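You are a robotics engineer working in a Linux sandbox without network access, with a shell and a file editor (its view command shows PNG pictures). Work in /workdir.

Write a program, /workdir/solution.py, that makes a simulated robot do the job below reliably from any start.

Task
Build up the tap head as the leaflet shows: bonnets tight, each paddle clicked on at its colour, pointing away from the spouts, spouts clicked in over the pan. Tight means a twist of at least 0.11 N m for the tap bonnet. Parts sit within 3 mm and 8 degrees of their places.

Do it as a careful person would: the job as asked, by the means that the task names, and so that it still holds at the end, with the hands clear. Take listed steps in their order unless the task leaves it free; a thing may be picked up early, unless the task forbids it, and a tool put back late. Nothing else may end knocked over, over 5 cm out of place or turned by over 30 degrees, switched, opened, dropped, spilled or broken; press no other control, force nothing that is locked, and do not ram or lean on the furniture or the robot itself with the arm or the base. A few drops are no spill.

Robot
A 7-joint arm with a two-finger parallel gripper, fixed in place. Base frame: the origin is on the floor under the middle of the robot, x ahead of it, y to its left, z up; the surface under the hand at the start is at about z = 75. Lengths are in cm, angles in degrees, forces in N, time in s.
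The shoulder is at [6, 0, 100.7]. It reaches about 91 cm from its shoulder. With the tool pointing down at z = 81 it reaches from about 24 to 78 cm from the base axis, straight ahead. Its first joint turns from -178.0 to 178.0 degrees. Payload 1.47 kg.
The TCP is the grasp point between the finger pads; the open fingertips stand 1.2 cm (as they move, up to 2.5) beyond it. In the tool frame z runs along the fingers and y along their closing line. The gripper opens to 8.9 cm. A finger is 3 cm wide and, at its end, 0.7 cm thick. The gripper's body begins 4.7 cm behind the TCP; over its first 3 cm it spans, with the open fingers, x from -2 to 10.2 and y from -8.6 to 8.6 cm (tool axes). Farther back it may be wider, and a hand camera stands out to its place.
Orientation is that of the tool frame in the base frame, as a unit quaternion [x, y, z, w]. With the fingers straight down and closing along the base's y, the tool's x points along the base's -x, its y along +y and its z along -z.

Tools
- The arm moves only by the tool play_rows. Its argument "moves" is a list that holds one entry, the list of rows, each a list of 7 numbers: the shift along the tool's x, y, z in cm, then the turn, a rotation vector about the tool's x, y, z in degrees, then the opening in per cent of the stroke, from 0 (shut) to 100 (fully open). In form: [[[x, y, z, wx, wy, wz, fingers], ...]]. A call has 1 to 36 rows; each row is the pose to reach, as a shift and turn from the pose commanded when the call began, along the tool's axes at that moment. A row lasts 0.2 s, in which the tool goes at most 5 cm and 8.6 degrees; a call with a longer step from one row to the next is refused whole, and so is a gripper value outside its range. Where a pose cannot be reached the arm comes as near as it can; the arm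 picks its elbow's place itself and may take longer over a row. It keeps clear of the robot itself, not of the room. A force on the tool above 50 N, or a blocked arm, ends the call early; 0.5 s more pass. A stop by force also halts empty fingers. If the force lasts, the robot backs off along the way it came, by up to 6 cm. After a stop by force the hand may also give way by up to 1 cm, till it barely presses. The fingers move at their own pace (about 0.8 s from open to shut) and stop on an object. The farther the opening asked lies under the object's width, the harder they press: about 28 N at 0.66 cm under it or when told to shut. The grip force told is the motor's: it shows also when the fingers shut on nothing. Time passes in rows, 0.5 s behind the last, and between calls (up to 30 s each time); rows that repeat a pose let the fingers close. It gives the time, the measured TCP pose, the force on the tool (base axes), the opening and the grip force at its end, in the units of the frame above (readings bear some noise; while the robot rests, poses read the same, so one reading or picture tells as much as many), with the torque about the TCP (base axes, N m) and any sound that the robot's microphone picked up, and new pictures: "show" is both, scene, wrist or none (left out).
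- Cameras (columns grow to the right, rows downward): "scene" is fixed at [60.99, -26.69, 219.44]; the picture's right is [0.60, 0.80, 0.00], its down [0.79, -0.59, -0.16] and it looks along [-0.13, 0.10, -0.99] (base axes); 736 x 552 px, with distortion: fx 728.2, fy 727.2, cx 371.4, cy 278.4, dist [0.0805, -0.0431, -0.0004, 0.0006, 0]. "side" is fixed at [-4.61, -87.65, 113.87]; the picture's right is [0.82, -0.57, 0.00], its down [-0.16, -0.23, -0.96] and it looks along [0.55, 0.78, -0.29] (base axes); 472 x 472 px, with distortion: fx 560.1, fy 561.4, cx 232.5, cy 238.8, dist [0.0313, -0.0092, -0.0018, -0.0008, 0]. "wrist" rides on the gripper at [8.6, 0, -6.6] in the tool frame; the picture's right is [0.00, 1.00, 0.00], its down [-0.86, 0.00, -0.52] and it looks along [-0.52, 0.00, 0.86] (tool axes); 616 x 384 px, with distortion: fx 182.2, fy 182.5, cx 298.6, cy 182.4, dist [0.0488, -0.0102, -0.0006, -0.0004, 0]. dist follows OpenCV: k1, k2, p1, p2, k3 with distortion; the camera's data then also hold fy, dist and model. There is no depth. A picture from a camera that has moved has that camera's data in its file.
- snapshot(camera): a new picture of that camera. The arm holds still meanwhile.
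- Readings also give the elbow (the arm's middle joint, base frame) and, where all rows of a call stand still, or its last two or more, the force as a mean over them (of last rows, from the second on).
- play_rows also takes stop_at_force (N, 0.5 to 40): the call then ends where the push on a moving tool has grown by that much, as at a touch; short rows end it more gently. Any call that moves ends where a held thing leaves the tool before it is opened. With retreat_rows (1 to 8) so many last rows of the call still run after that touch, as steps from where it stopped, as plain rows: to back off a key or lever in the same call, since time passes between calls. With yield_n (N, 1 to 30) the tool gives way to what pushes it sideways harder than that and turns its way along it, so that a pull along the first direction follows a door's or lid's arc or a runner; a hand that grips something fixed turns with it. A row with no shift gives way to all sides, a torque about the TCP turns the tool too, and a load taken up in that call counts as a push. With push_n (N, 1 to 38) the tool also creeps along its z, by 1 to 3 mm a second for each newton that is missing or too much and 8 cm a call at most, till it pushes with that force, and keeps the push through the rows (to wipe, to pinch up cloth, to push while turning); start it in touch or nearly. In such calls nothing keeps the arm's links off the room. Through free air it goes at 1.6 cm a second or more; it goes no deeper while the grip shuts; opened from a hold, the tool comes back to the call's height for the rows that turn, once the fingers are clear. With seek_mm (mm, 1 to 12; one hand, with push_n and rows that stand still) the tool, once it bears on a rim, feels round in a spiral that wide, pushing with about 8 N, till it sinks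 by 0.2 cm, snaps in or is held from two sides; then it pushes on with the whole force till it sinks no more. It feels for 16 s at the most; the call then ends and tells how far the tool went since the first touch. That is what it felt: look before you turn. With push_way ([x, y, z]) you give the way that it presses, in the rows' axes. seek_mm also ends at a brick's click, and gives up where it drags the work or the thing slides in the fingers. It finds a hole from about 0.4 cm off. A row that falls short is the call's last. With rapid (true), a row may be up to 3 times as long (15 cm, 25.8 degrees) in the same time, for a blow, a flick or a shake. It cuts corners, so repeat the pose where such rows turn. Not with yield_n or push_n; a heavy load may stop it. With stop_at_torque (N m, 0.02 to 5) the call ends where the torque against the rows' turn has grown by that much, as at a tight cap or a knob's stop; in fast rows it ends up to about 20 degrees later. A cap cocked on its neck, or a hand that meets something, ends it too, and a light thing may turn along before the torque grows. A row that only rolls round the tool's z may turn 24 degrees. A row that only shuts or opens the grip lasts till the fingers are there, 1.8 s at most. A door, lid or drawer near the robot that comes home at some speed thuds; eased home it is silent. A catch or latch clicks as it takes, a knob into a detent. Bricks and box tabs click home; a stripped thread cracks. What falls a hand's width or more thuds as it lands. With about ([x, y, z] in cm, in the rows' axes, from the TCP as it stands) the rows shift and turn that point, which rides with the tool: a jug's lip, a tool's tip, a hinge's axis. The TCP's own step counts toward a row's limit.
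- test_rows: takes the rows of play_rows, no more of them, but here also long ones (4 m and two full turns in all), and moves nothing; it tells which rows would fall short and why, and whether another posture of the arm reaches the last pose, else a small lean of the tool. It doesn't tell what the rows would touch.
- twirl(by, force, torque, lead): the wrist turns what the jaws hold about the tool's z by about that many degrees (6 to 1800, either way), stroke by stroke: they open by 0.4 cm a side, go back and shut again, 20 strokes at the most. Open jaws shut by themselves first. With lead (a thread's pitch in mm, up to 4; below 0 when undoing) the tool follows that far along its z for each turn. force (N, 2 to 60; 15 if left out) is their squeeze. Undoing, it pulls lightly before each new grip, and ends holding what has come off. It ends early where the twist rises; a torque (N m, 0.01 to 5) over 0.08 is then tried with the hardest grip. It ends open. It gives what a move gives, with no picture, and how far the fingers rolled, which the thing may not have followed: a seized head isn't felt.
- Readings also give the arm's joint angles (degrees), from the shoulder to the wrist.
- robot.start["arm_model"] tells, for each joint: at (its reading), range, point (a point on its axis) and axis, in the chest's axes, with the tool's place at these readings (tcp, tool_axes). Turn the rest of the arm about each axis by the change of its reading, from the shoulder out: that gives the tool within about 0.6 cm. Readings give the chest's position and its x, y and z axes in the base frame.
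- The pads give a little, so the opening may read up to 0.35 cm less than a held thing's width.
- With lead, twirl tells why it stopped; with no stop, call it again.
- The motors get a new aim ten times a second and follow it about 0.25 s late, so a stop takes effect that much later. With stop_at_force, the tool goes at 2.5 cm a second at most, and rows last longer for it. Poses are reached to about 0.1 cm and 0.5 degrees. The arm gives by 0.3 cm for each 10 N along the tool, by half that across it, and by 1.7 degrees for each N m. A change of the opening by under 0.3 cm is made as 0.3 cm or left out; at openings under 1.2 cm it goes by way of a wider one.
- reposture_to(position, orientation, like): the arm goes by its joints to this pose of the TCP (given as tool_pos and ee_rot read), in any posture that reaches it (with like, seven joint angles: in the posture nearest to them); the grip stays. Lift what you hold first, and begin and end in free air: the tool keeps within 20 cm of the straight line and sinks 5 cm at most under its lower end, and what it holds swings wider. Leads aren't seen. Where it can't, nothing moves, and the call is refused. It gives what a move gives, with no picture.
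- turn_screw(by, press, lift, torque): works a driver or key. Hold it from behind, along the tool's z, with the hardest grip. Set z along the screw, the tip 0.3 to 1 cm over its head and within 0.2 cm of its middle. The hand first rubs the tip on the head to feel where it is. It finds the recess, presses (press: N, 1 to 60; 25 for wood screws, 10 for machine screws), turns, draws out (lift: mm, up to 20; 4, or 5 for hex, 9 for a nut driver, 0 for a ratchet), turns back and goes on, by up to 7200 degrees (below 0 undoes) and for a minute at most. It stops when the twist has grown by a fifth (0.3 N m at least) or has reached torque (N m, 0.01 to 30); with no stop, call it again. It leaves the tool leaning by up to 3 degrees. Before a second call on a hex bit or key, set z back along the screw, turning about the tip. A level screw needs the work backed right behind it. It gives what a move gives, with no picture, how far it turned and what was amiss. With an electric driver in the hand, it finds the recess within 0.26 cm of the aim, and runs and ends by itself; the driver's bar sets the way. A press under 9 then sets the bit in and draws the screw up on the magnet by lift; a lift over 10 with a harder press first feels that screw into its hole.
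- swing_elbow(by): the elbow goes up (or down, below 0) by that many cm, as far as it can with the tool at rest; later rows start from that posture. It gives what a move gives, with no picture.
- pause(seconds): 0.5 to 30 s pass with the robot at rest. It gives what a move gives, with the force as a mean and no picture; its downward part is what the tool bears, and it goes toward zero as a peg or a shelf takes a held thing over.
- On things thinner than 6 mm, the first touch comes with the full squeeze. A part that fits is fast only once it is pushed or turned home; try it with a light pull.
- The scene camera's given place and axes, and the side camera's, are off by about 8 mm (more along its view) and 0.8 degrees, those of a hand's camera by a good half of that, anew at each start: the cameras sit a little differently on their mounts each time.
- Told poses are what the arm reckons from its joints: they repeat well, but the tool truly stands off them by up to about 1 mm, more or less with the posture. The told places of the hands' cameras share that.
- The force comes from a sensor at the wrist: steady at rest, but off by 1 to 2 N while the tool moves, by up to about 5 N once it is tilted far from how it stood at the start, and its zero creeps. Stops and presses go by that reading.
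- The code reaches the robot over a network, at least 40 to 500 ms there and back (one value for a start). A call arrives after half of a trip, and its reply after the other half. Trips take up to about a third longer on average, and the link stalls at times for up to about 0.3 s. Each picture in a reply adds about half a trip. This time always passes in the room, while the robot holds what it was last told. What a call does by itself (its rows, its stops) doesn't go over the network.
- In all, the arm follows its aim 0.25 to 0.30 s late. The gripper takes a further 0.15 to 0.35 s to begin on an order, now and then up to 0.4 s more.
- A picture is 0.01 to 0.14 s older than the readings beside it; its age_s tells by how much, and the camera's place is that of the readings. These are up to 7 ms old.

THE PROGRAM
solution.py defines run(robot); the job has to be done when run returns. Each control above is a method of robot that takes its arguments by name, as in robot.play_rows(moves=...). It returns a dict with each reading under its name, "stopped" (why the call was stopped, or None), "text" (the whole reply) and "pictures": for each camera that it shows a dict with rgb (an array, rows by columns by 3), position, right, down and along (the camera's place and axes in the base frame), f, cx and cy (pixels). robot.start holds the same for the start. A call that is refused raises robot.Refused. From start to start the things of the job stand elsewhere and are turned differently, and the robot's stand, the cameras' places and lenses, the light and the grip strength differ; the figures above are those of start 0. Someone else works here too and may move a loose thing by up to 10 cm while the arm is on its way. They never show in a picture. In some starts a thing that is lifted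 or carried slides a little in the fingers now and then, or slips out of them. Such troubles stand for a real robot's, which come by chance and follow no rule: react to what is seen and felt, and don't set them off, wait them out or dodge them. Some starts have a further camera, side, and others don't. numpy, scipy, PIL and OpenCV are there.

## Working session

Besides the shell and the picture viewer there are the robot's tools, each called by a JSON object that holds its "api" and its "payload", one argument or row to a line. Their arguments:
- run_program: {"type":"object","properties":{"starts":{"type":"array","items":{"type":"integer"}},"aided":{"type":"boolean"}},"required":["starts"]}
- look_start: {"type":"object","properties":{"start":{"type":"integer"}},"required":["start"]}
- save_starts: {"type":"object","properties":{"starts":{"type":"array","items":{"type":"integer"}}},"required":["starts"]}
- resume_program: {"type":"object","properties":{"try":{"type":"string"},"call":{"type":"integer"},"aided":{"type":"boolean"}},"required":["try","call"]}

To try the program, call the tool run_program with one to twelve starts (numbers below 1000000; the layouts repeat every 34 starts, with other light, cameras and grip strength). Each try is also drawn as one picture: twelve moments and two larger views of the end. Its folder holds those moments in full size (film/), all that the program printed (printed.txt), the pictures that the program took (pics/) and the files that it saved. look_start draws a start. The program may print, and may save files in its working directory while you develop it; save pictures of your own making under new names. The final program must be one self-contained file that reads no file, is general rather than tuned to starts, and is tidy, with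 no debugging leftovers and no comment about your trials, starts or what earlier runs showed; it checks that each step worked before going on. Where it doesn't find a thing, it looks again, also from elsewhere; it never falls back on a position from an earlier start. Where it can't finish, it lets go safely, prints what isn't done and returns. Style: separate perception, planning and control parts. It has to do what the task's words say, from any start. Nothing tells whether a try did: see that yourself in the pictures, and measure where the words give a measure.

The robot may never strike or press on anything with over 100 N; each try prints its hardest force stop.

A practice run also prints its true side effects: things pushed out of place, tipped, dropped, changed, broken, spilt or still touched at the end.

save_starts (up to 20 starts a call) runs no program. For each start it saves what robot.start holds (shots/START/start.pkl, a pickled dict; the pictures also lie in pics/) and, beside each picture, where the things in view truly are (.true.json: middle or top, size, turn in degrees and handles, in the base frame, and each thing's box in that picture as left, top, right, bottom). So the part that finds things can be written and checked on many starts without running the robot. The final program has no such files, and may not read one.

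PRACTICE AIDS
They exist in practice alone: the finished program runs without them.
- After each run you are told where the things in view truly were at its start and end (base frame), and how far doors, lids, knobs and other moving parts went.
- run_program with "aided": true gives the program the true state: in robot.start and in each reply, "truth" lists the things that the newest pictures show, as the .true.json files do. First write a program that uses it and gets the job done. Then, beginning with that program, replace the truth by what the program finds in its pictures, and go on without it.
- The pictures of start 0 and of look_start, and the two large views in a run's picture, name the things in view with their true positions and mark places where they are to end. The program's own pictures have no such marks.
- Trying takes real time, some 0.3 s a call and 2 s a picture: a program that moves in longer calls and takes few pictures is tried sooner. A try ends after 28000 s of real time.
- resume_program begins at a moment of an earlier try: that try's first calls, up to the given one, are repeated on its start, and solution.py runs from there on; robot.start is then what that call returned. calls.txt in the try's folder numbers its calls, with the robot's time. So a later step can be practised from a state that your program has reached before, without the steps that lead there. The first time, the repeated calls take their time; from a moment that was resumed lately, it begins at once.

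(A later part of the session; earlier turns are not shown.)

```bash
cd /workdir && cat src/30_bench.py src/33_stray.py
```

```text
# =============================================================================
# Perception: what lies on the bench
# =============================================================================

def disc(width):
    return cv2.getStructuringElement(cv2.MORPH_ELLIPSE, (width, width))


def stamp(shape, outlines, grow=0):
    image = np.zeros(shape, np.uint8)
    for points in outlines:
        cv2.fillConvexPoly(image, cv2.convexHull(np.round(points * 16).astype(np.int32)), 1, shift=4)
    return cv2.dilate(image, disc(2 * grow + 1))


def blobs(mask):
    """The (column, row) cells of each connected patch of a mask."""
    count, labels = cv2.connectedComponents(mask.astype(np.uint8))
    cells = np.argwhere(labels)
    return [cells[labels[tuple(cells.T)] == k, ::-1] for k in range(1, count)]


def steepness(view, points):
    rays = view.camera.p - points
    return rays[..., 2] / np.linalg.norm(rays, axis=-1)


def best_views(views, points, count=4):
    """The views that show some points best: whole, near and from above."""
    def worth(view):
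        middle = points.mean(0)
        shown = (view.sample(view.map("open"), points) > 0.99).mean()
        return shown ** 2 * max(steepness(view, middle) - 0.45, 0) / np.linalg.norm(view.camera.p - middle)

    return [view for view in sorted(views, key=worth, reverse=True)[:count] if worth(view) > 0]


class Grid:
    """Square cells over the station, laid out along the head's axes."""
    STEP = 0.2
    HALF = np.array([36.0, 62.0])
    SHAPE = tuple(2 * round(half / 0.2) + 1 for half in HALF)

    def __init__(self, head):
        self.frame = head.spot(-5, 0, 0)

    def cells(self, points):
        """(column, row) of some points."""
        return ((self.frame.local(points)[..., :2] + self.HALF) / self.STEP)[..., ::-1]

    def place(self, cell, yaw=0.0):
        return self.frame @ Pose.flat(*(np.asarray(cell)[::-1] * self.STEP - self.HALF), 0.0, yaw)

    def cover(self, solids, grow=0.0):
        return stamp(self.SHAPE, [self.cells(solid) for solid in solids], round(grow / self.STEP)) > 0


class Ground(Grid):
    """The footprints of all things: the cells where no good view sees wood. What is explained gets erased."""

    def __init__(self, views, head):
        super().__init__(head)
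        self.views = views
        points = plane_grid(self.frame.raised(0.8), *self.HALF, self.STEP)
        worth = np.array([view.sample(view.map("open"), points) * steepness(view, points) for view in views], np.float32)
        order = np.argsort(-worth, 0)[:4]
        self.usable = np.take_along_axis(worth, order, 0) > 0.5
        self.shares = [np.nonzero((order == k) & self.usable) for k in range(len(views))]
        self.pixels = [view.project(points[share[1:]]).astype(np.float32) for view, share in zip(views, self.shares)]
        self.hidden = ~self.usable

        self.solid, self.dark = (self.layers(name, 1.0).min(0) for name in ("solid", "dark"))
        self.shine = np.nan_to_num(np.sort(self.layers("shine", np.nan), 0)[1])
        self.colour = colour_masks(self.layers("tint", [0.0, 0.0])[0])
        floor = (self.solid > 0.5).mean(1) > 0.9
        self.bench = np.convolve(floor, np.ones(7), "same")[:, None] == 0
        self.solid *= self.bench * ~tape_cells(self.colour["yellow"] & (self.solid > 0.3))

    def layers(self, name, unseen):
        """A pixel map as each cell's best views show it."""
        layers = np.full(self.usable.shape + np.shape(unseen), unseen, np.float32)
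        for view, share, pixels in zip(self.views, self.shares, self.pixels):
            layers[share] = lookup(PIXEL_MAPS[name](view), pixels)
        return layers

    def erase(self, solids):
        for view, share, pixels in zip(self.views, self.shares, self.pixels):
            self.hidden[share] |= lookup(view.paint(solids, 2), pixels) > 0
        self.solid[self.hidden.all(0) & self.usable[0] | self.cover(solids, 0.3)] = 0.0

    def heights(self):
        """How high the things not yet explained may be: low in front, and as steep as a leaflet at the back.

        Off the bench there is a token height, so that nothing gets set down there.
        """
        footprints = cv2.morphologyEx(((self.solid > 0.5) & self.usable[0]).astype(np.uint8), cv2.MORPH_OPEN, disc(9))
        back = np.arange(self.SHAPE[0]) * self.STEP - self.HALF[0] - 7.0
        return np.where(self.bench, footprints * np.clip(1.75 * back, 5.0, 27.0)[:, None], 0.25).astype(np.float32)

    def matches(self, kind, evidence):
        """The poses at which a long thing's footprint stands out, the best first."""
        evidence = cv2.morphologyEx(evidence, cv2.MORPH_CLOSE, disc(5))[::2, ::2]
        scores = []
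        for yaw in range(0, 180, 3):
            inside = stamp((73, 73), [(kind.solids[0] @ about_z(yaw).T)[:, 1::-1] * 0.95 / (2 * self.STEP) + 36])
            band = cv2.dilate(inside, disc(7)) - cv2.dilate(inside, disc(3))
            scores.append(cv2.filter2D(evidence, -1, inside / inside.sum() - band / band.sum()))
        best = np.max(scores, 0)
        while best.max() > 0.45:
            column, row = cv2.minMaxLoc(best)[3]
            yield self.place((2 * column, 2 * row), 3 * np.argmax([score[row, column] for score in scores]))
            cv2.circle(best, (column, row), 8, 0.0, -1)

    def patches(self, colour, smallest, largest):
        """The middle of each footprint of a colour and an area, turned along its length."""
        mask = cv2.morphologyEx(self.solid * self.colour[colour], cv2.MORPH_CLOSE, disc(5))
        found = []
        for cells in blobs(cv2.blur(mask, (3, 3)) > 0.35):
            if smallest < len(cells) * self.STEP ** 2 < largest:
                along = np.linalg.svd(cells - cells.mean(0), full_matrices=False)[2][0]
                found.append(self.place(cells.mean(0), heading(along[::-1])))
        return found

    def glints(self, barred):
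        """(strength, place) of small spots that shine like chrome, outside of some barred cells."""
        lines = np.maximum(*(cv2.morphologyEx(self.shine, cv2.MORPH_OPEN, np.ones(shape, np.uint8))
                             for shape in ((1, 17), (17, 1))))
        spots = cv2.GaussianBlur(self.shine - lines, (0, 0), 2.2)
        peaks = (spots == cv2.dilate(spots, disc(13))) & (spots > 0.03) & self.bench & ~barred
        return [(float(spots[row, column]), self.place((column, row))) for row, column in np.argwhere(peaks)]


def tape_cells(yellow):
    """The cells of long yellow lines, but for those on which something yellow lies."""
    yellow = yellow.astype(np.uint8)
    runs = cv2.blur(cv2.dilate(yellow, np.ones((1, 3), np.uint8)).astype(np.float32), (1, 61)) > 0.8
    lines = cv2.dilate(runs.astype(np.uint8), np.ones((81, 3), np.uint8))
    beside = cv2.morphologyEx(yellow * (1 - lines), cv2.MORPH_OPEN, np.ones((3, 2), np.uint8))
    return (yellow * lines * (1 - cv2.dilate(beside, np.ones((1, 21), np.uint8)))) > 0


def colour_masks(tint):
    u, v = np.moveaxis(tint, -1, 0)
    return {"red": v > 1.5, "orange": (v > 0.25) & (v <= 1.5), "yellow": (u > 1.2) & (v < -0.1),
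            "blue": u < -0.9, "grey": (u > -0.9) & (u < 1.2) & (np.abs(v) <= 0.25)}


def settle(kind, guesses, views, shift=0.5, spin=8.0):
    """The thing at the best of some guessed poses, after fitting."""
    best = Thing(kind, guesses[0])
    for guess in guesses:
        thing = Thing(kind, guess)
        seen = best_views(views, np.vstack(thing.solids)[::3])
        if seen:
            thing.pose, thing.support = fit_outline(kind, guess, seen, on_bench(kind, thing.upright, shift, spin))
            best = max(best, thing, key=lambda t: t.support)
    return best


def hole_shows(pose, views):
    """How surely, from 0 to 1, some views show a dark hole in the middle of a paddle hub's face at a pose."""
    depths = [0.0]
    centres = plane_grid(pose, 0.3, 0.3, 0.1).reshape(-1, 1, 3)
    for view in views:
        facing = unit(view.camera.p - pose.p) @ pose.R[:, 2]
        if facing > 0.3 and (view.sample(view.map("open"), pose.at(ring(1.1, 0))) > 0.99).all():
            hole, rim = (view.sample(view.map("light"), centres + ring(r, 0, 12) @ pose.R.T) for r in (0.14, 0.68))
            depths.append((1 - hole.mean(1) / (np.sort(rim, 1)[:, 1] + 1)).max())
    return float(ramp(np.max(depths), 0.15, 0.4))


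def hub_clue(thing, views):
    """What speaks for a paddle's pose besides its outline: the hole in its hub is on the underside."""
    if thing.kind is not PADDLE:
        return 0.0
    under, top = thing.pose @ Pose(np.zeros(3), turn([180, 0, 0])), thing.pose @ Pose.flat(0, 0, 1.85)
    return 0.2 * (hole_shows(under, views) - hole_shows(top, views)) + 0.05 * thing.upright


def find_paddle(spot, views):
    """The paddle, lying in any way, whose footprint has its middle and its length at a spot."""
    near, turned = best_views(views, spot.p[None]), [spot, spot @ Pose.flat(0, 0, 0, 180)]
    return max((settle(PADDLE, [PADDLE.laid(rest, place) for place in turned], views, 0.8, 15.0)
                for rest in range(len(PADDLE.rests))), key=lambda paddle: paddle.support + hub_clue(paddle, near))


def find_plunger(spot, views):
    """The plunger, standing or lying, whose cup is at a spot."""
    lying = [spot @ Pose.flat(0, 0, 0, yaw) @ PLUNGER.rests[1].shifted([0, 0.5, 0]) for yaw in range(0, 360, 20)]
    return settle(PLUNGER, [spot] + lying, views, 0.5, 12.0)


def find_leaflet(ground):
    """The leaflet, in slices: it leans back at 60 degrees from its front edge."""
    solid = cv2.morphologyEx((ground.solid > 0.5).astype(np.uint8), cv2.MORPH_CLOSE, disc(7))
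    solid = cv2.morphologyEx(solid, cv2.MORPH_OPEN, np.ones((33, 33), np.uint8))
    columns = np.abs(np.arange(Grid.SHAPE[1]) * Grid.STEP - Grid.HALF[1]) < STATION_HALF_WIDTH - 2
    cells = max(blobs(solid * columns * (np.arange(Grid.SHAPE[0]) > Grid.SHAPE[0] // 2)[:, None]), key=len, default=[])
    if len(cells) * Grid.STEP ** 2 < 300:
        return []
    front = np.array([(c, cells[cells[:, 0] == c, 1].min()) for c in np.unique(cells[:, 0])])
    dy, dx, *middle = cv2.fitLine(front[10:-10].astype(np.float32), cv2.DIST_WELSCH, 0, 0.01, 0.01).ravel()
    edge = ground.place(middle, heading([dx * np.sign(dy), abs(dy)]) - 90)
    spread = edge.local([ground.place(cell).p for cell in cells[::7]])
    sides = spread[spread[:, 0] < 7, 1]
    slices = [box((x, 22.0), (sides.min() - 0.2, sides.max() + 0.2), (0, 1.75 * (x + 0.6))) for x in np.arange(0, 15, 0.5)]
    return [Thing(Kind("leaflet", slices, []), edge)]


def find_long_things(ground, wanted):
    """The pan and the grille, if they are still loose, and the two dark holders."""
    things = []
    for kinds in ((PAN,), (RACK, PEG_PLATE), (RACK, PEG_PLATE), (GRILLE,)):
        kinds = [kind for kind in kinds if kind in wanted and kind not in [thing.kind for thing in things]]
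        if kinds:
            evidence = {PAN: ground.solid * (1 - ground.dark), GRILLE: np.maximum(ground.solid, ground.dark * ground.bench)}
            for guess in islice(ground.matches(kinds[0], evidence.get(kinds[0], ground.solid)), 3):
                thing = max((settle(kind, [guess], ground.views, 0.8, 3.0) for kind in kinds), key=lambda t: t.support)
                if thing.support > 0.3:
                    things.append(thing)
                    ground.erase(thing.solids)
                    ground.dark[ground.cover(thing.solids, 1.0)] = 0.0
                    break
    return things


def find_spouts(rack, views):
    """The spouts that stand in a rack."""
    found = []
    arch = np.array([[x, 0, z] for x, z in SPOUT_PATH[3:-1]])
    for hole in RACK_HOLES:
        guesses = [rack.pose @ Pose.flat(0, hole, RACK_FLOOR, yaw) @ Pose(np.zeros(3), turn([0, -SPOUT_LEAN, 0]))
                   for yaw in range(0, 360, 10)]
        seen = best_views(views, guesses[0].p + ring(4, 7, 8), 6)
        shine = [np.mean([view.sample(view.map("shine"), pose.at(arch)) for view in seen]) for pose in guesses]
        pose, support = fit_outline(SPOUT, guesses[int(np.argmax(shine))], seen, [(np.zeros(3), 8 * UP)])
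        if support > 0.22:
            found.append(Thing(SPOUT, pose, support=support))
    return found


def floor_height(points, things):
    """The level that a small part at each of some places must be resting on."""
    tops = BENCH_Z
    for thing in things:
        if thing.kind in (TAP_HEAD, PEG_PLATE, RACK, GRILLE):
            spots = thing.pose.local(points)[..., :2]
            for solid in thing.kind.solids:
                over = ((solid.min(0)[:2] < spots) & (spots < solid.max(0)[:2])).all(-1)
                tops = np.maximum(tops, over * (thing.pose.p[2] + solid[:, 2].max()))
    return tops


def find_springs(ground, things):
    """Whatever shines like a spring. Only a close look tells for sure, and whether it stands or lies."""
    head = things[0]
    barred = [solid for thing in things[1:] if thing.kind is not PEG_PLATE for solid in thing.solids]
    barred += [head.pose.at(solid) for solid in (BLOCK, LUGS, POCKET[0])]
    footprints = cv2.blur(ground.solid, (5, 5))
    found = []
    for strength, spot in ground.glints(ground.cover(barred, 0.3)):
        floor = floor_height(spot.p, things)
        if floor > BENCH_Z or lookup(footprints, ground.cells(spot.p[None]))[0] > 0.4:
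            spring = settle(SPRING, [spot.at_height(floor)], ground.views)
            found.append(replace(spring, support=spring.support + strength))
    return [spring for spring in found if spring.support > 0.24]


@dataclass
class Stock:
    """What is known to be on the bench."""
    head: Head
    fixed: list                                  # the tap head and what has been fitted to it
    loose: list = field(default_factory=list)
    unknown: np.ndarray = None                   # heights of all else, on the Grid
    letdowns: list = field(default_factory=list)     # (kind, place) where a part was not found or not got hold of
    missing: list = field(default_factory=list)      # dropped parts, each where it was last known to be
    album: list = field(default_factory=list)        # (view, the things as they were then)

    @property
    def things(self):
        return self.fixed + self.loose

    @property
    def racks(self):
        return [thing for thing in self.loose if thing.kind is RACK]

    def beyond_tape(self, pose):
        return abs(self.head.pose.local(pose.p)[1]) - STATION_HALF_WIDTH

    def remember(self, views):
        for view, _ in self.album:
            view.forget()
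        things = [replace(thing) for thing in self.things]
        self.album += [(view, things) for view in views]

    def changes_since(self, things):
        """The solids of what is known to have come or gone since there were some things."""
        return [solid for some, others in ((things, self.things), (self.things, things)) for thing in some
                if not any(other.kind.name == thing.kind.name and np.linalg.norm(other.pose.p - thing.pose.p) < 0.7
                           for other in others) for solid in thing.solids]

    def pictures_of(self, part, shun):
        """From the album before a part was taken, four pictures from different places that would show it well now."""
        spots = plane_grid(Pose.flat(*part.middle[:2], floor_height(part.middle, self.things) + 1), 6, 6, 1.5)
        ranked = []
        for view, things in self.album[:part.taken_after]:
            telling = view.sample(view.map("open") * (1 - view.paint(self.changes_since(things), 2)), spots)
            distance = max(np.linalg.norm(view.camera.p - spots, axis=-1).mean(), 16)
            ranked.append(((telling * steepness(view, spots)).mean() ** 2 / distance / (1 + shun.count(view)), view, things))
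            view.forget()
        chosen = []
        for _, view, things in sorted(ranked, key=lambda entry: -entry[0]):
            if all(np.linalg.norm(view.camera.p - other.camera.p) > 7 for other, _ in chosen):
                chosen.append((view, things))
        return chosen[:4]

    def doubt(self, thing):
        self.letdowns.append((thing.kind, thing.middle))
        if thing.witnesses and thing in self.loose:
            self.loose.remove(thing)
            self.missing.append(thing)

    def doubts(self, thing):
        """How often a part of this kind was looked or reached for at this place in vain."""
        return sum(kind is thing.kind and np.linalg.norm(place - thing.middle) < 0.8 for kind, place in self.letdowns)

    def promise(self, thing):
        """How good a choice a thing is. Those beyond the tape rather belong to others, and a rack tips least
        if its middle spout is the last to go."""
        balances = thing.kind is SPOUT and any(np.linalg.norm(rack.pose.p - thing.pose.p) < 2 for rack in self.racks)
        return thing.support - 0.25 * balances - 0.5 * self.doubts(thing) - 0.06 * max(self.beyond_tape(thing.pose) + 2, 0) - 0.3 * (not thing.upright)

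    def update(self, views):
        """Finds all things in and near the station anew."""
        ground = Ground(views, self.head)
        self.loose = [thing for thing in self.loose if thing.witnesses]
        ground.erase([solid for thing in self.things for solid in thing.solids])
        for leaflet in find_leaflet(ground):
            self.loose.append(leaflet)
            ground.erase(leaflet.solids[::6])
        self.loose += find_long_things(ground, {PAN, GRILLE, RACK, PEG_PLATE} - {thing.kind for thing in self.things})
        self.loose += [spout for rack in self.racks for spout in find_spouts(rack, views)]

        def keep(thing, least, colour=""):
            if thing.support > least and self.beyond_tape(thing.pose) < 10:
                self.loose.append(replace(thing, colour=colour))
                ground.erase(thing.solids)

        for colour in COLOURS:
            for spot in ground.patches(colour, 2.0, 20.0):
                keep(find_paddle(spot, views), 0.42, colour)
        for spot in ground.patches("orange", 0.4, 4.0):
            keep(find_plunger(spot, views), 0.32)
        for spot in ground.patches("grey", 4.0, 12.0):
            keep(settle(BONNET, [spot], views), 0.4)
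        for spring in find_springs(ground, self.things):
            keep(spring, 0.0)
        self.unknown = ground.heights()
        self.remember(views)

    def check_springs(self, view, area, half_x, half_y):
        """Replaces the springs guessed on a patch by those that a close view shows there. Gives these."""
        found = springs_in(view, area, half_x, half_y, partial(floor_height, things=self.things))
        for guess in [thing for thing in self.loose if thing.kind is SPRING]:
            if any(np.linalg.norm(guess.middle - spring.middle) < 1.25 for spring in found):
                self.loose.remove(guess)
            elif (np.abs(area.local(guess.middle)[:2]) < [half_x, half_y]).all():
                self.loose.remove(guess)
                self.doubt(guess)
        self.loose += found
        return found

    def refit(self, thing, views, shift):
        """Fits a loose part's pose to close views. Gives how well the last of them bears it out."""
        if thing.witnesses:
            thing.pose, _ = fit_outline(thing.kind, thing.pose, views + thing.witnesses, in_space(thing, 0.3))
        elif thing.kind is SPRING:
            if len(views) == 1:
                middle = thing.middle
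                found = self.check_springs(views[0], Pose.flat(*middle[:2], middle[2] - 0.7), shift, shift)
                if not found:
                    return 0.0
                nearest = min(found, key=lambda spring: np.linalg.norm(spring.middle - middle))
                thing.pose, thing.support = nearest.pose, nearest.support
                self.loose[self.loose.index(nearest)] = thing
                return thing.support
        elif thing.kind is SPOUT:
            rack = min(self.racks, key=lambda t: np.linalg.norm(t.pose.p - thing.pose.p))
            hole = rack.pose.inverse() @ thing.pose
            rack.pose, _ = fit_outline(RACK, rack.pose, views, on_bench(RACK, True, shift, 3.0))
            thing.pose, _ = fit_outline(SPOUT, rack.pose @ hole, views, [(np.zeros(3), 8 * UP)])
        else:
            spin = 3.0 if thing.kind in (PAN, GRILLE) else 10.0
            thing.pose, _ = fit_outline(thing.kind, thing.pose, views, on_bench(thing.kind, thing.upright, shift, spin))
        thing.support = support_of(thing, views[-1])
        return thing.support



# =============================================================================
# Perception: a part that has been dropped, by what it changes in pictures that are taken again
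# =============================================================================

UNSURE = 0.25                                    # what a pixel counts for where a change would not show


def change_map(old, new, level, explained):
    """From 0 to 1, how much each pixel differs between two pictures from one place, but for some solids."""
    rows, columns = new.rgb.shape[:2]
    pixels = np.stack(np.meshgrid(np.linspace(0, columns - 1, columns // 4), np.linspace(0, rows - 1, rows // 4)), -1)
    moves = old.project(new.on_level(pixels, level)).reshape(pixels.shape) - pixels
    pixels = np.stack(np.meshgrid(np.arange(columns), np.arange(rows)), -1) + cv2.resize(moves, (columns, rows))
    before, after = (np.log(cv2.GaussianBlur(rgb, (0, 0), 0.8) + 0.15 * new.map("level"))
                     for rgb in (lookup(old.rgb, pixels), new.rgb))
    shade = cv2.medianBlur(np.clip(128 + 100 * (after - before), 0, 255).astype(np.uint8), 61)
    after = after - (shade.astype(np.float32) - 128) / 100
    near = np.ones((3, 3), np.uint8)
    outside = np.maximum(after - cv2.dilate(before, near), cv2.erode(before, near) - after).max(-1)
    change = cv2.morphologyEx(ramp(outside, 0.05, 0.2), cv2.MORPH_CLOSE, disc(5))
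    shown = (new.map("open") * lookup(old.map("open"), pixels) > 0.99) & (new.paint(explained, 2) == 0)
    return np.where(shown, change, UNSURE).astype(np.float32)


def likely_poses(kind, views, changes, around, things):
    """(cover, pose), the best first, in which a part near some place would cover what has changed in all views."""
    def cover(points, blur):
        return np.mean([view.sample(cv2.GaussianBlur(change, (0, 0), blur), points, UNSURE)
                        for view, change in zip(views, changes)], 0)

    def scores(middles, turns, blur):
        points = middles[:, None] + np.einsum("nij,kj->nki", turns.as_matrix(), body)
        sunk = np.clip(lookup(floors, (points - places[0, 0])[..., 1::-1] / 0.4) - points[..., 2] - 0.2, 0, 1)
        return (cover(points, blur) - sunk).mean(1)

    rng = np.random.default_rng(0)
    body = skin(kind.solids, 0.4)
    middle = body.mean(0)
    body = rng.choice(body - middle, 60)
    places = plane_grid(Pose.flat(*around), 24, 24, 0.4)
    places[..., 2] = floors = floor_height(places, things).astype(np.float32)
    cells = np.vstack([places.reshape(-1, 3) + height * UP for height in (0.5, 1.3, 2.1, 3.0, 4.0)])
    odds = cover(cells, 1.5) ** 8 * np.exp(-np.linalg.norm((cells - around)[:, :2], axis=1) / 8) + 1e-12
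    turns = Rotation.random(12000, rng)
    middles = rng.choice(cells, len(turns), p=odds / odds.sum()) - turns.apply(rng.choice(body, len(turns)))
    best = np.argsort(-scores(middles, turns, 4.0))[:120]
    spin = 1 / np.linalg.norm(body, axis=1).max()
    for size in np.geomspace(1.0, 0.08, 14):
        best = np.repeat(best, 30)
        steps = rng.normal(0, size, (2, len(best), 3)) * (np.arange(len(best)) % 30 > 0)[:, None]
        middles, turns = middles[best] + 0.5 * steps[0], Rotation.from_rotvec(spin * steps[1]) * turns[best]
        worth = scores(middles, turns, 1 + 3 * size)
        best = worth.reshape(-1, 30).argmax(1) + np.arange(0, len(worth), 30)
    return [(float(worth[k]), Pose(middles[k] - turns[k].apply(middle), turns[k].as_matrix()))
            for k in sorted(best, key=lambda k: -worth[k])]


def find_dropped(part, views, changes, things):
    """A part that fell from where it was last known to be, as it lies now, or None."""
    guesses, found = [], []
    for cover, pose in likely_poses(part.kind, views, changes, part.middle, things):
        marks = pose.at(np.vstack(part.kind.solids)[::8] * ([0, 0, 1] if part.kind.round else 1))
        if len(found) < 12 and cover > 0.5 and all(np.abs(marks - other).max() > 0.7 for other in guesses):
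            guesses.append(marks)
            thing = replace(part, pose=pose, witnesses=views)
            thing.pose, thing.support = fit_outline(part.kind, pose, views, in_space(thing, 0.5), 3)
            found.append((thing.support + 0.5 * cover + hub_clue(thing, views), thing))
    return max(found, key=lambda entry: entry[0], default=(0, None))[1]
```

```bash
cd /workdir && cat src/55_plan.py src/70_arm.py
```

```text
# =============================================================================
# Planning: free space, grasps and routes
# =============================================================================

def skin(solids, spacing):
    """Points spread over the surface of some convex solids."""
    points = []
    for solid in solids:
        lattice = box(*(np.linspace(a, b, 2 + int((b - a) / spacing)) for a, b in zip(solid.min(0), solid.max(0))))
        faces = ConvexHull(solid).equations
        depth = (lattice @ faces[:, :3].T + faces[:, 3]).max(1)
        points += [solid, lattice[(depth < 1e-6) & (depth > -0.4 * spacing)]]
    return np.vstack(points)


@lru_cache(maxsize=None)
def hand_points(opening):
    """Points on the fingers, and on the rest of the hand, in the tool frame."""
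    solids = finger_solids(opening)
    return skin(solids[0:3] + solids[4:7], 0.6), skin([solids[3], solids[7]] + HAND_BODY, 1.5)


class Space(Grid):
    """How high things stand on the bench, and how far points stay from them."""
    MARGINS = np.array([0.0, 0.2, 0.4, 0.8, 1.4, 2.2])
    COLUMN = 12.0                                # radius kept free round the robot's own column

    def __init__(self, stock, shoulder, without):
        super().__init__(stock.head)
        self.shoulder = shoulder
        self.heights = np.zeros(self.SHAPE, np.float32)
        solids = [solid for thing in stock.things if thing is not without for solid in thing.solids]
        for solid in sorted(solids, key=lambda solid: solid[:, 2].max()):
            hull = cv2.convexHull(np.round(self.cells(solid) * 16).astype(np.int32))
            cv2.fillConvexPoly(self.heights, hull, float(solid[:, 2].max() - self.frame.p[2]), shift=4)
        own = self.cover(without.solids if without else [], 1.2)
        self.heights = np.maximum(self.heights, stock.unknown * ~own)
        self.grown = [cv2.dilate(self.heights, disc(2 * round(margin / self.STEP) + 1)) for margin in self.MARGINS]

    def room(self, points, floor=-np.inf, coarse=True):
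        """How far the nearest of some points stays from all that rises over a floor."""
        cells = np.round(self.cells(points)).astype(int)
        index = tuple(np.clip(cells[..., 1 - k], 0, self.SHAPE[k] - 1) for k in (0, 1))
        room = np.full(points.shape[:-1], -1.0)
        for margin, grown in list(zip(self.MARGINS, self.grown))[3 * coarse:]:
            tops = grown[index] + self.frame.p[2]
            room = np.maximum(room, np.minimum(np.where(tops > floor + 0.1, points[..., 2] - tops, 9.0), margin + 0.1))
        column = np.linalg.norm((points - self.shoulder)[..., :2], axis=-1) - self.COLUMN
        return np.minimum(room, np.where(points[..., 2] < self.shoulder[2] - 8, column, 9.0)).min(-1)

    def free_spots(self):
        """Places on the bench, inside the station, with nothing near."""
        free = cv2.distanceTransform((self.heights < 0.2).astype(np.uint8), cv2.DIST_L2, 5) * self.STEP
        spots = [self.frame.at([x, y, 0]) for x in np.arange(-16, 14, 2.0) for y in np.arange(-36, 37, 2.0)]
        return [(spot, float(lookup(free, self.cells(spot[None]))[0])) for spot in spots
                if 36 < np.linalg.norm((spot - self.shoulder)[:2]) < 62]


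@dataclass(frozen=True)
class Hold:
    """A way to take a part, told in the level frame that it rests in."""
    width: float                                 # between the pads
    squeeze: float                               # how far under its width the jaws are sent
    edge: tuple                                  # best and greatest height at which the pads' edge meets it
    yaws: tuple                                  # headings of the tool
    pitches: tuple
    offsets: tuple = (0.0,)                      # of the part from the middle of the pads
    at: tuple = (0, 0, 0)                        # the point of the part that it is taken at
    slack: tuple = (0,)                          # turns that the closing jaws may give it
    gaps: tuple = (1.6, 0.7)                     # how much wider than the part the jaws are on the way down
    tip_to: float = None                         # the pitch at which it is set down, if the hand is to tip it over


ALL_ROUND = tuple(range(0, 360, 10))
LEANS = (0, 12, -12, 24, 36, 48)
OFF_MIDDLE = (0.0, 0.5, -0.5, 0.9, -0.9)


def paddle_tipping(*yaws):
    return [Hold(5.83, 0.7, (0.12, 0.45), yaws, (0, -8, 8), (-0.6, -0.3), at=(1.83, 0, 0.95), tip_to=62)]


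def spout_lying(side):
    """By its leg, to stand it up; or anywhere along its length, to lay it down elsewhere."""
    return [Hold(1.0, 1.0, (0.12, 0.45), (90 * side,), (-20, -14, -26), (1.5,), at=(0, 0, 5.3), tip_to=70),
            Hold(1.0, 1.0, (0.12, 0.33), (-90 * side,), (62, 52, 42), (-1.5,), at=(0, 0, 3.6), tip_to=-28),
            Hold(1.1, 1.1, (0.12, 0.45), (90, 270), (0, 15, -15), at=(0, 0, 4.0))] \
        + [Hold(1.45, 1.45, (0.12, 0.45), (90 - side * a, 270 - side * a), (0, 15, -15),
                at=(2.85 * np.cos(np.radians(a)) - 3, 0, 4.9 + 2.85 * np.sin(np.radians(a)))) for a in (45, 90, 135)]


HOLDS = {                                        # for each rest; only the very first hold serves to fit the part
    PAN: [[Hold(5.6, 1.3, (1.0, 1.4), (90, 270), (0, 10, -10)),
           Hold(5.6, 1.3, (1.65, 1.65), (90, 270), (0,), gaps=(0.6,))]],
    GRILLE: [[Hold(0.6, 0.6, (1.9, 2.4), (0, 180), (0, 10, -10, 20, -20)),
              Hold(4.7, 0.7, (0.5, 1.2), (90, 270), (0, 10, -10))]],
    PLUNGER: [[Hold(0.6, 0.6, (2.6, 3.2), ALL_ROUND, LEANS, OFF_MIDDLE)],
              [Hold(0.6, 0.6, (0.08, 0.15), (90,), (-16, -10, -22), (1.5,), at=(0, 0, 4.1), tip_to=70),
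               Hold(1.6, 0.5, (0.15, 0.6), (90, 270), LEANS, OFF_MIDDLE, at=(0, 0, 0.5))]],
    SPRING: [[Hold(1.4, 0.35, (0.7, 1.1), ALL_ROUND, LEANS, OFF_MIDDLE + (1.15, -1.15))],
             [Hold(1.4, 0.35, (0.12, 0.45), (90, 270), (0,), (-1.0, -0.6), at=(0, 0, 0.75), tip_to=62),
              Hold(1.4, 0.35, (0.12, 0.55), (90, 270), LEANS, OFF_MIDDLE + (1.3, -1.3), at=(0, 0, 0.75)),
              Hold(1.5, 0.45, (0.3, 1.05), (0, 180), LEANS, OFF_MIDDLE + (1.2, -1.2), at=(0, 0, 0.75)),
              Hold(1.95, 0.9, (0.2, 0.8), (20, 45, 70, 110, 135, 160, 200, 225, 250, 290, 315, 340), LEANS, OFF_MIDDLE,
                   at=(0, 0, 0.75))]],
    BONNET: [[Hold(3.14, 1.3, (0.4, 1.1), ALL_ROUND, LEANS, OFF_MIDDLE)]],
    PADDLE: [[Hold(2.16, 1.3, (0.3, 1.0), (180, 173, 187, 0, 7, -7), LEANS + (-24,), OFF_MIDDLE),
              Hold(1.6, 0.7, (0.2, 0.7), (0, 180), LEANS + (-24,), OFF_MIDDLE, at=(3.2, 0, 0)),
              Hold(5.83, 0.7, (0.15, 0.55), (90, 270), LEANS, OFF_MIDDLE, at=(1.83, 0, 0)),
              Hold(2.16, 0.7, (0.3, 1.0), (20, -20, 160, 200, 35, -35, 145, 215), LEANS, OFF_MIDDLE)]]
    + [tipping + [Hold(width, 0.7, (0.3, 1.0), (0, 180), LEANS, OFF_MIDDLE, at=(0, 0, 0.95))]
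       for tipping, width in ((paddle_tipping(90), 1.9), (paddle_tipping(270), 1.9), (paddle_tipping(90, 270), 2.16))],
    SPOUT: [[Hold(1.0, 1.0, (4.9, 4.9), (180,), (0,), (1.0,), slack=(0, 8, -8, 16, -16))], spout_lying(1), spout_lying(-1)],
}


@dataclass(frozen=True)
class Grasp:
    tool: Pose                                   # the tool in the part's frame, once it is held
    width: float
    squeeze: float
    opening: float                               # on the way down to it
    cost: float
    rest: np.ndarray                             # how the part is turned when set down from this grasp
    slack: float = 0.0
    fits: bool = False                           # good enough to fit the part with

    def on(self, pose):
        """Where the tool goes to take a part at a pose."""
        return Pose(pose.p, about_z(self.slack) @ pose.R) @ self.tool


def pinch(yaw, pitch, offset, tips, width):
    """The tool round the vertical through the origin, with the lowest corner of its pads at a height."""
    R = tool_axes(yaw, pitch)
    end = np.array([offset, 0.0, fingertip_reach(width)])
    lowest = np.array([-1.5 * np.sign(pitch), 0.0, end[2]])
    return Pose(np.r_[-(R @ end)[:2], tips - (R @ lowest)[2]], R)


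def pad_rise(pitch, offset):
    """How much higher than their lowest corner the pads meet a part."""
    return (1.5 + offset * np.sign(pitch)) * abs(np.sin(np.radians(pitch)))


@lru_cache(maxsize=None)
def all_grasps(kind, rest):
    """The grasps that the holds of a part allow in one of its rests."""
    lying, grasps = kind.rests[rest], []
    for rank, hold in enumerate(HOLDS[kind][rest]):
        best, highest = hold.edge
        for yaw, pitch, offset, slack in product(hold.yaws, hold.pitches, hold.offsets, hold.slack):
            rise = pad_rise(pitch, offset)
            skew = 0 if kind.round else abs(wrap(4 * yaw)) / 4
            cost = 4 * rank + abs(pitch - hold.pitches[0]) / 15 + abs(offset - hold.offsets[0]) + (abs(slack) + skew) / 15
            low = max(best - 0.4 * rise, min(best, 0.15))
            if low + rise > highest:
                continue
            for tips in (low, highest - rise) if highest - rise > low + 0.2 else (low,):
                tool = lying.inverse() @ pinch(yaw, pitch, offset, tips, hold.width).shifted(lying.at(hold.at) * [1, 1, 0])
                left = tool_axes(yaw, hold.tip_to or pitch) @ tool.R.T
                grasps += [Grasp(tool, hold.width, hold.squeeze, hold.width + gap, cost + 3 * (tips - low) + (1.6 - gap) / 2,
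                                 left, slack, fits=rest == rank == 0) for gap in hold.gaps]
    return grasps


class Planner:
    """Plans for the bench as it is known, leaving out the part in question."""

    def __init__(self, kinematics, stock, without=None):
        self.kin, self.stock = kinematics, stock
        self.space = Space(stock, kinematics.shoulder, without)

    def strain(self, pose, opening, floor):
        """What a tool pose costs for want of room; infinite where the hand would touch something."""
        fingers, body = hand_points(round(opening, 1))
        body_room = self.space.room(pose.at(body))
        finger_room = self.space.room(pose.at(fingers), floor, coarse=False)
        if body_room < 0.3 or finger_room < 0.04:
            return np.inf
        return 4 * max(0.9 - finger_room, 0) + 0.6 * (2.3 - body_room) ** 2 + (self.kin.polar(pose)[5] / 180 - 1) ** 2

    def reaches(self, *poses):
        """Whether the arm gets to some poses with its wrist clear of things."""
        for pose in poses:
            angles = self.kin.solve(pose)
            if angles is None or self.space.room(self.kin.forward(angles)[1][4] + ring(6.0, -6.0)) < 0.5:
                return False
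        return True

    def grasps(self, thing):
        """The grasps of a part that have room and are in reach, the best first."""
        options = all_grasps(thing.kind, thing.rest)
        queue = [(grasp.cost, False, k) for k, grasp in enumerate(options)]
        heapq.heapify(queue)
        while queue:
            cost, weighed, k = heapq.heappop(queue)
            pose = options[k].on(thing.pose)
            if weighed:
                if self.reaches(pose, hover_over(thing, pose)):
                    yield options[k]
            elif self.kin.may_reach(pose):
                tips = pose.at(face(1.5, options[k].width / 2, fingertip_reach(options[k].width)))[:, 2].min()
                strain = self.strain(pose, options[k].opening, min(thing.bottom, tips - 0.1))
                if np.isfinite(strain):
                    heapq.heappush(queue, (cost + strain, True, k))

    def best_goal(self, grasp, goals, lift):
        """Of some (cost, pose) for a held part, the best that the hand can bring it down to, or None."""
        ranked = [(cost + self.strain(pose @ grasp.tool, grasp.width + 0.8, np.inf), pose) for cost, pose in goals]
        for cost, pose in sorted(ranked, key=lambda entry: entry[0]):
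            if np.isfinite(cost) and self.reaches(pose @ grasp.tool, (pose @ grasp.tool).raised(lift)):
                return pose
        return None

    def to_place(self, thing, place):
        """(grasp, the part's pose at its place) for fitting it in one go, or None."""
        turns = range(0, 360, 15) if thing.kind.round else (0, 180) if thing.kind in (PAN, GRILLE) else (0,)
        goals = [(0.0, place @ Pose.flat(0, 0, 0, yaw)) for yaw in turns]
        for grasp in islice(self.grasps(thing), 30 if thing.upright else 0):
            goal = grasp.fits and self.best_goal(grasp, goals, 6.0)
            if goal:
                return grasp, goal
        return None

    def to_free_spot(self, thing):
        """(grasp, the part's pose elsewhere) for setting it down where it is easier to take, or None."""
        plans = ((grasp, self.free_goal(thing, grasp)) for grasp in islice(self.grasps(thing), 8))
        return next((plan for plan in plans if plan[1]), None)

    def free_goal(self, thing, grasp):
        """A pose in which a held part can be set down, or None."""
        places = self.rack_holes() if thing.kind is SPOUT and grasp.rest[2, 2] > 0.5 else self.bench_spots(thing, grasp)
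        return next(filter(None, (self.best_goal(grasp, goals, 6.0) for goals in islice(places, 20))), None)

    def bench_spots(self, thing, grasp):
        """For one free spot after another, the best first, the (cost, pose) in which a held part has room there."""
        points = skin(thing.kind.solids, 1.0) @ grasp.rest.T
        foot = -points[:, 2].min() * UP
        spots = [(np.linalg.norm(spot - thing.pose.p) / 25 + max(8 - free, 0), spot)
                 for spot, free in self.space.free_spots() if free > 3 and np.linalg.norm((spot - thing.pose.p)[:2]) > 3]
        for _, spot in sorted(spots, key=lambda entry: entry[0])[::3]:
            spins = {yaw: about_z(heading(spot - self.kin.shoulder) + yaw) for yaw in range(-180, 180, 20)}
            goals = [(0 if thing.kind.round else abs(yaw) / 60, Pose(spot + foot, spin @ grasp.rest))
                     for yaw, spin in spins.items() if self.space.room(spot + foot + points @ spin.T, spot[2]) > 1.4]
            if goals:
                yield goals

    def rack_holes(self):
        """For each hole of the rack, the (cost, pose) in which a spout has room there and can be taken again."""
        arch = np.vstack(SPOUT_SOLIDS[3:])
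        for rack, hole in product(self.stock.racks, RACK_HOLES):
            poses = [rack.pose @ Pose.flat(0, hole, RACK_FLOOR, yaw) for yaw in range(0, 360, 15)]
            yield [(0.0, pose) for pose in poses
                   if self.space.room(pose.at(arch)) > 0.8 and any(self.grasps(Thing(SPOUT, pose)))]

    def lookout(self, points, height, axes, mount, shun=()):
        """A tool pose with the hand camera some height over some points, turned as near to some axes as can be.

        It keeps away from the camera places that are to be shunned, and from those with something in the way.
        """
        middle = points.mean(0)
        outward = unit((middle - self.kin.shoulder) * [1, 1, 0])
        turned = [axes] + [tool_axes(heading(outward) + 180 + yaw, pitch)
                           for pitch in (5, 20, 40) for yaw in (0, 25, -25, 50, -50, 90, -90, 130, -130)]
        places = []
        for (back, side), rise in product(((0, 0), (3, 0), (-3, 0), (0, 3), (0, -3), (6, 0), (-6, 0), (5, 5), (5, -5),
                                           (10, 0), (15, 0)), (0, 3, 7)):
            place = middle + (height + rise) * UP - back * outward + side * np.cross(UP, outward)
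            hidden = self.space.room(np.linspace(middle, place, 25)[6:], coarse=False) < 0.6
            known = sum(np.linalg.norm(place - other) < 2.5 for other in shun)
            places.append((np.hypot(back, side) / 2 + rise / 4 + 3 * hidden + 4 * known, place))
        options = [(cost + np.linalg.norm(turn_vector(R @ axes.T)) / 90, Pose(place - R @ mount.p, R))
                   for R in turned for cost, place in places]
        for _, pose in sorted(options, key=lambda entry: entry[0]):
            x, y, z = (pose @ mount).local(points).T
            if (np.abs(x) < 1.2 * z).all() and (y > -0.85 * z).all() and (y < 0.3 * z).all() \
                    and self.kin.may_reach(pose) and self.clear([pose], [FULL_OPENING]) and self.reaches(pose):
                return pose
        raise Trouble("no pose to look from")

    def clear(self, poses, openings, load=(), tight=()):
        """Whether the hand, at some openings and with the points of its load, keeps well off all things.

        Right over some tight poses less room will do.
        """
        hands = [hand_points(round(opening, 1)) for opening in openings]
        points = np.vstack([fingers[::3] for fingers, _ in hands] + [hands[-1][1], *load])
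        for pose in poses:
            aside = min([np.abs(pose.at(points[::20]) - end.at(points[::20]))[:, :2].max() for end in tight], default=99)
            if self.space.room(pose.at(points), coarse=aside > 3) < min(1.45, 0.25 + 0.2 * aside):
                return False
        return True

    def route(self, start, goal, wrist, opening, load=()):
        """A path that goes up as far as needed, sweeps round the robot and comes straight down."""
        for tight, height, (inner, outer) in product(((), (start, goal)), (0, 10, 13, 17, 22, 28, 34),
                                                     ((0, 99), (34, 64), (40, 52))):
            ends = [pose.at_height(max(pose.p[2], BENCH_Z + height)) for pose in (start, goal)]
            vias = [self.kin.within(pose, inner, outer) for pose in ends]
            for first, last in ((ends[0], ends[1]), (start, ends[1]), (ends[0], goal), (start, goal)):
                sweep = self.kin.sweep([first, *vias, last], wrist)
                if self.clear(sweep[::-1], [opening], load, tight) and self.reaches(first, *sweep[::-4]):
                    return cornered(line(start, first), sweep, line(last, goal))
        raise Trouble("no free way for the arm")


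def hover_over(thing, grasp_pose):
    """The pose above a grasp from which the hand camera sees the part beyond the fingertips."""
    tips = grasp_pose.at([0, 0, 2.5])[2]
    return grasp_pose.raised(thing.top + 4.0 - tips)


# =============================================================================
# Control: the arm
# =============================================================================

class Arm:
    """Turns poses in the base frame into calls of the robot, and keeps track of what it was told."""

    def __init__(self, robot):
        self.robot = robot
        self.reading = robot.start
        self.kinematics = Kinematics(robot.start)
        self.aim = told_tool(robot.start)
        self.grip = FULL_OPENING
        self.mounts = [self.aim.inverse() @ told_camera(robot.start["pictures"]["wrist"])]
        self.rig = Rig(self.mounts[0])
        self.sounds = []

    @property
    def pose(self):
        return told_tool(self.reading)

    @property
    def opening(self):
        return self.reading["opening"]

    @property
    def wrist(self):
        return self.reading["joint angles"][6]

    @property
    def gripping(self):
        """Whether something keeps the jaws from closing as far as they were told."""
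        return self.opening > self.grip + 0.15

    def call(self, control, **arguments):
        """Any control that gives readings. True if it ran to its end."""
        try:
            self.reading = getattr(self.robot, control)(**arguments)
        except self.robot.Refused as refusal:
            raise Trouble(f"{control} was refused: {refusal}") from None
        self.aim = self.pose
        self.sounds += [text for text in self.reading["text"].splitlines() if text.startswith("heard")]
        return not self.reading["stopped"]

    def look(self):
        """A picture. Its told place is steadier than the readings, so the aim is taken from it."""
        view = View(self.robot.snapshot(camera="wrist")["pictures"]["wrist"], self.opening, self.rig)
        self.mounts.append(self.pose.inverse() @ view.told)
        self.rig.mount = Pose(np.median([mount.p for mount in self.mounts], 0),
                              Rotation.from_matrix([mount.R for mount in self.mounts]).mean().as_matrix())
        self.aim = view.tool
        return view

    def row(self, pose):
        relative = self.aim.inverse() @ pose
        return np.r_[relative.p, turn_vector(relative.R), np.clip(100 * self.grip / FULL_OPENING, 0, 100)]

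    def play(self, poses, **options):
        """One call of play_rows. True if it ran to its end."""
        whole = self.call("play_rows", moves=[[self.row(pose).tolist() for pose in poses]], **options)
        if whole and not {"push_n", "yield_n"} & set(options):
            self.aim = poses[-1]
        return whole

    def follow(self, poses, speed=4.6):
        """Runs through a path in free air in few calls; a pose given twice is a corner to be met."""
        path = list(poses)
        while path:
            if len(path) > 6:
                self.raise_elbow()
            rows, last = [], np.zeros(6)
            while path and len(rows) < 35 and np.linalg.norm(last[3:]) < 150:
                pose = path.pop(0)
                while path and path[0] is not pose and (not rows or rows[-1] is not pose):
                    step = self.row(path[0])[:6] - last
                    if np.linalg.norm(step[:3]) > speed or np.linalg.norm(step[3:]) > 8.0:
                        break
                    pose = path.pop(0)
                rows.append(pose)
                last = self.row(pose)[:6]
            if not self.play(rows + rows[-1:] * (not path)):
                raise Trouble("the arm was stopped: " + str(self.reading["stopped"]))
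            off = self.aim.inverse() @ self.pose
            if np.linalg.norm(off.p) > 0.3 or np.linalg.norm(turn_vector(off.R)) > 0.8:
                self.aim = self.pose
                if np.linalg.norm(off.p) > 1.5 or np.linalg.norm(turn_vector(off.R)) > 5:
                    raise Trouble("the arm fell short of a pose")

    def move(self, goal, speed=4.6):
        self.follow(line(self.aim, goal, min(speed, 2.0) / 1.01), speed)

    def fly(self, goal, height):
        """Up to a height that clears everything, round to the goal and down to it."""
        start, above = (pose.at_height(max(height, pose.p[2])) for pose in (self.aim, goal))
        self.follow(cornered(line(self.aim, start), self.kinematics.sweep([start, above], self.wrist), line(above, goal)))

    def feel(self, goal, step=0.15, force=3.0):
        """Creeps to a pose. True if it met something on the way."""
        poses = line(self.aim, goal, step)
        return not all(self.play(poses[k:k + 36], stop_at_force=force) for k in range(0, len(poses), 36))

    def spiral_in(self, goal, radius):
        """Closes in on a pose in level circles, unless something resists."""
        turns = [goal.shifted(about_z(45 * k)[:, 0] * radius * min(1.0, 2 - k / 8)) for k in range(16 if radius else 0)]
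        if not self.play(turns + [goal] * 2, stop_at_force=7):
            self.feel(goal)

    def load(self):
        """How hard the tool is pulled down while it rests."""
        aim = self.aim
        self.call("pause", seconds=1.0)
        self.aim = aim
        return -self.reading.get("mean force", self.reading["ft_force"])[2]

        self.grip = float(np.clip(opening, 0.0, FULL_OPENING))
        self.play([self.aim] * 3)

    def press(self, force, rows=4, **options):
        """Pushes straight down with a force."""
        self.play([self.aim] * rows, push_n=force, push_way=(self.aim.R.T @ -UP).tolist(), **options)

    def ease_off(self):
        """Takes a push back while giving way sideways, so that the arm has no spring left in it."""
        self.press(1, rows=10, yield_n=2)

    def roll(self, angle, step, **options):
        """Turns the tool round its own axis. Gives how far it got."""
        before, count = self.wrist, int(np.ceil(abs(angle) / step))
        rows = [[0, 0, 0, 0, 0, angle * k / count, self.row(self.aim)[6]] for k in range(1, count + 1)]
        start = self.pose
        self.call("play_rows", moves=[rows], **options)
        turned = heading((start.inverse() @ self.pose).R[:, 0])
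        return turned + 360 * round((self.wrist - before - turned) / 360)

    def twirl(self, angle, lead, torque):
        """Screws what lies between the jaws, and leaves them open. Gives how far the fingers rolled."""
        self.call("twirl", by=angle, force=20, torque=torque, lead=lead)
        self.grip = self.opening
        return self.reading.get("fingers rolled", angle)

    def raise_elbow(self):
        """Brings the elbow back on top once it has wandered, so that no joint nears its end."""
        if abs(self.reading["joint angles"][2]) > 40:
            aim = self.aim
            self.call("swing_elbow", by=25)
            self.aim = aim

    def reposture(self, goal):
        """Goes by the joints to a pose high in the air, in the posture that the plans count on."""
        angles = self.kinematics.solve(goal)
        self.call("reposture_to", position=goal.p.tolist(), orientation=Rotation.from_matrix(goal.R).as_quat().tolist(),
                  like=angles.tolist())
```

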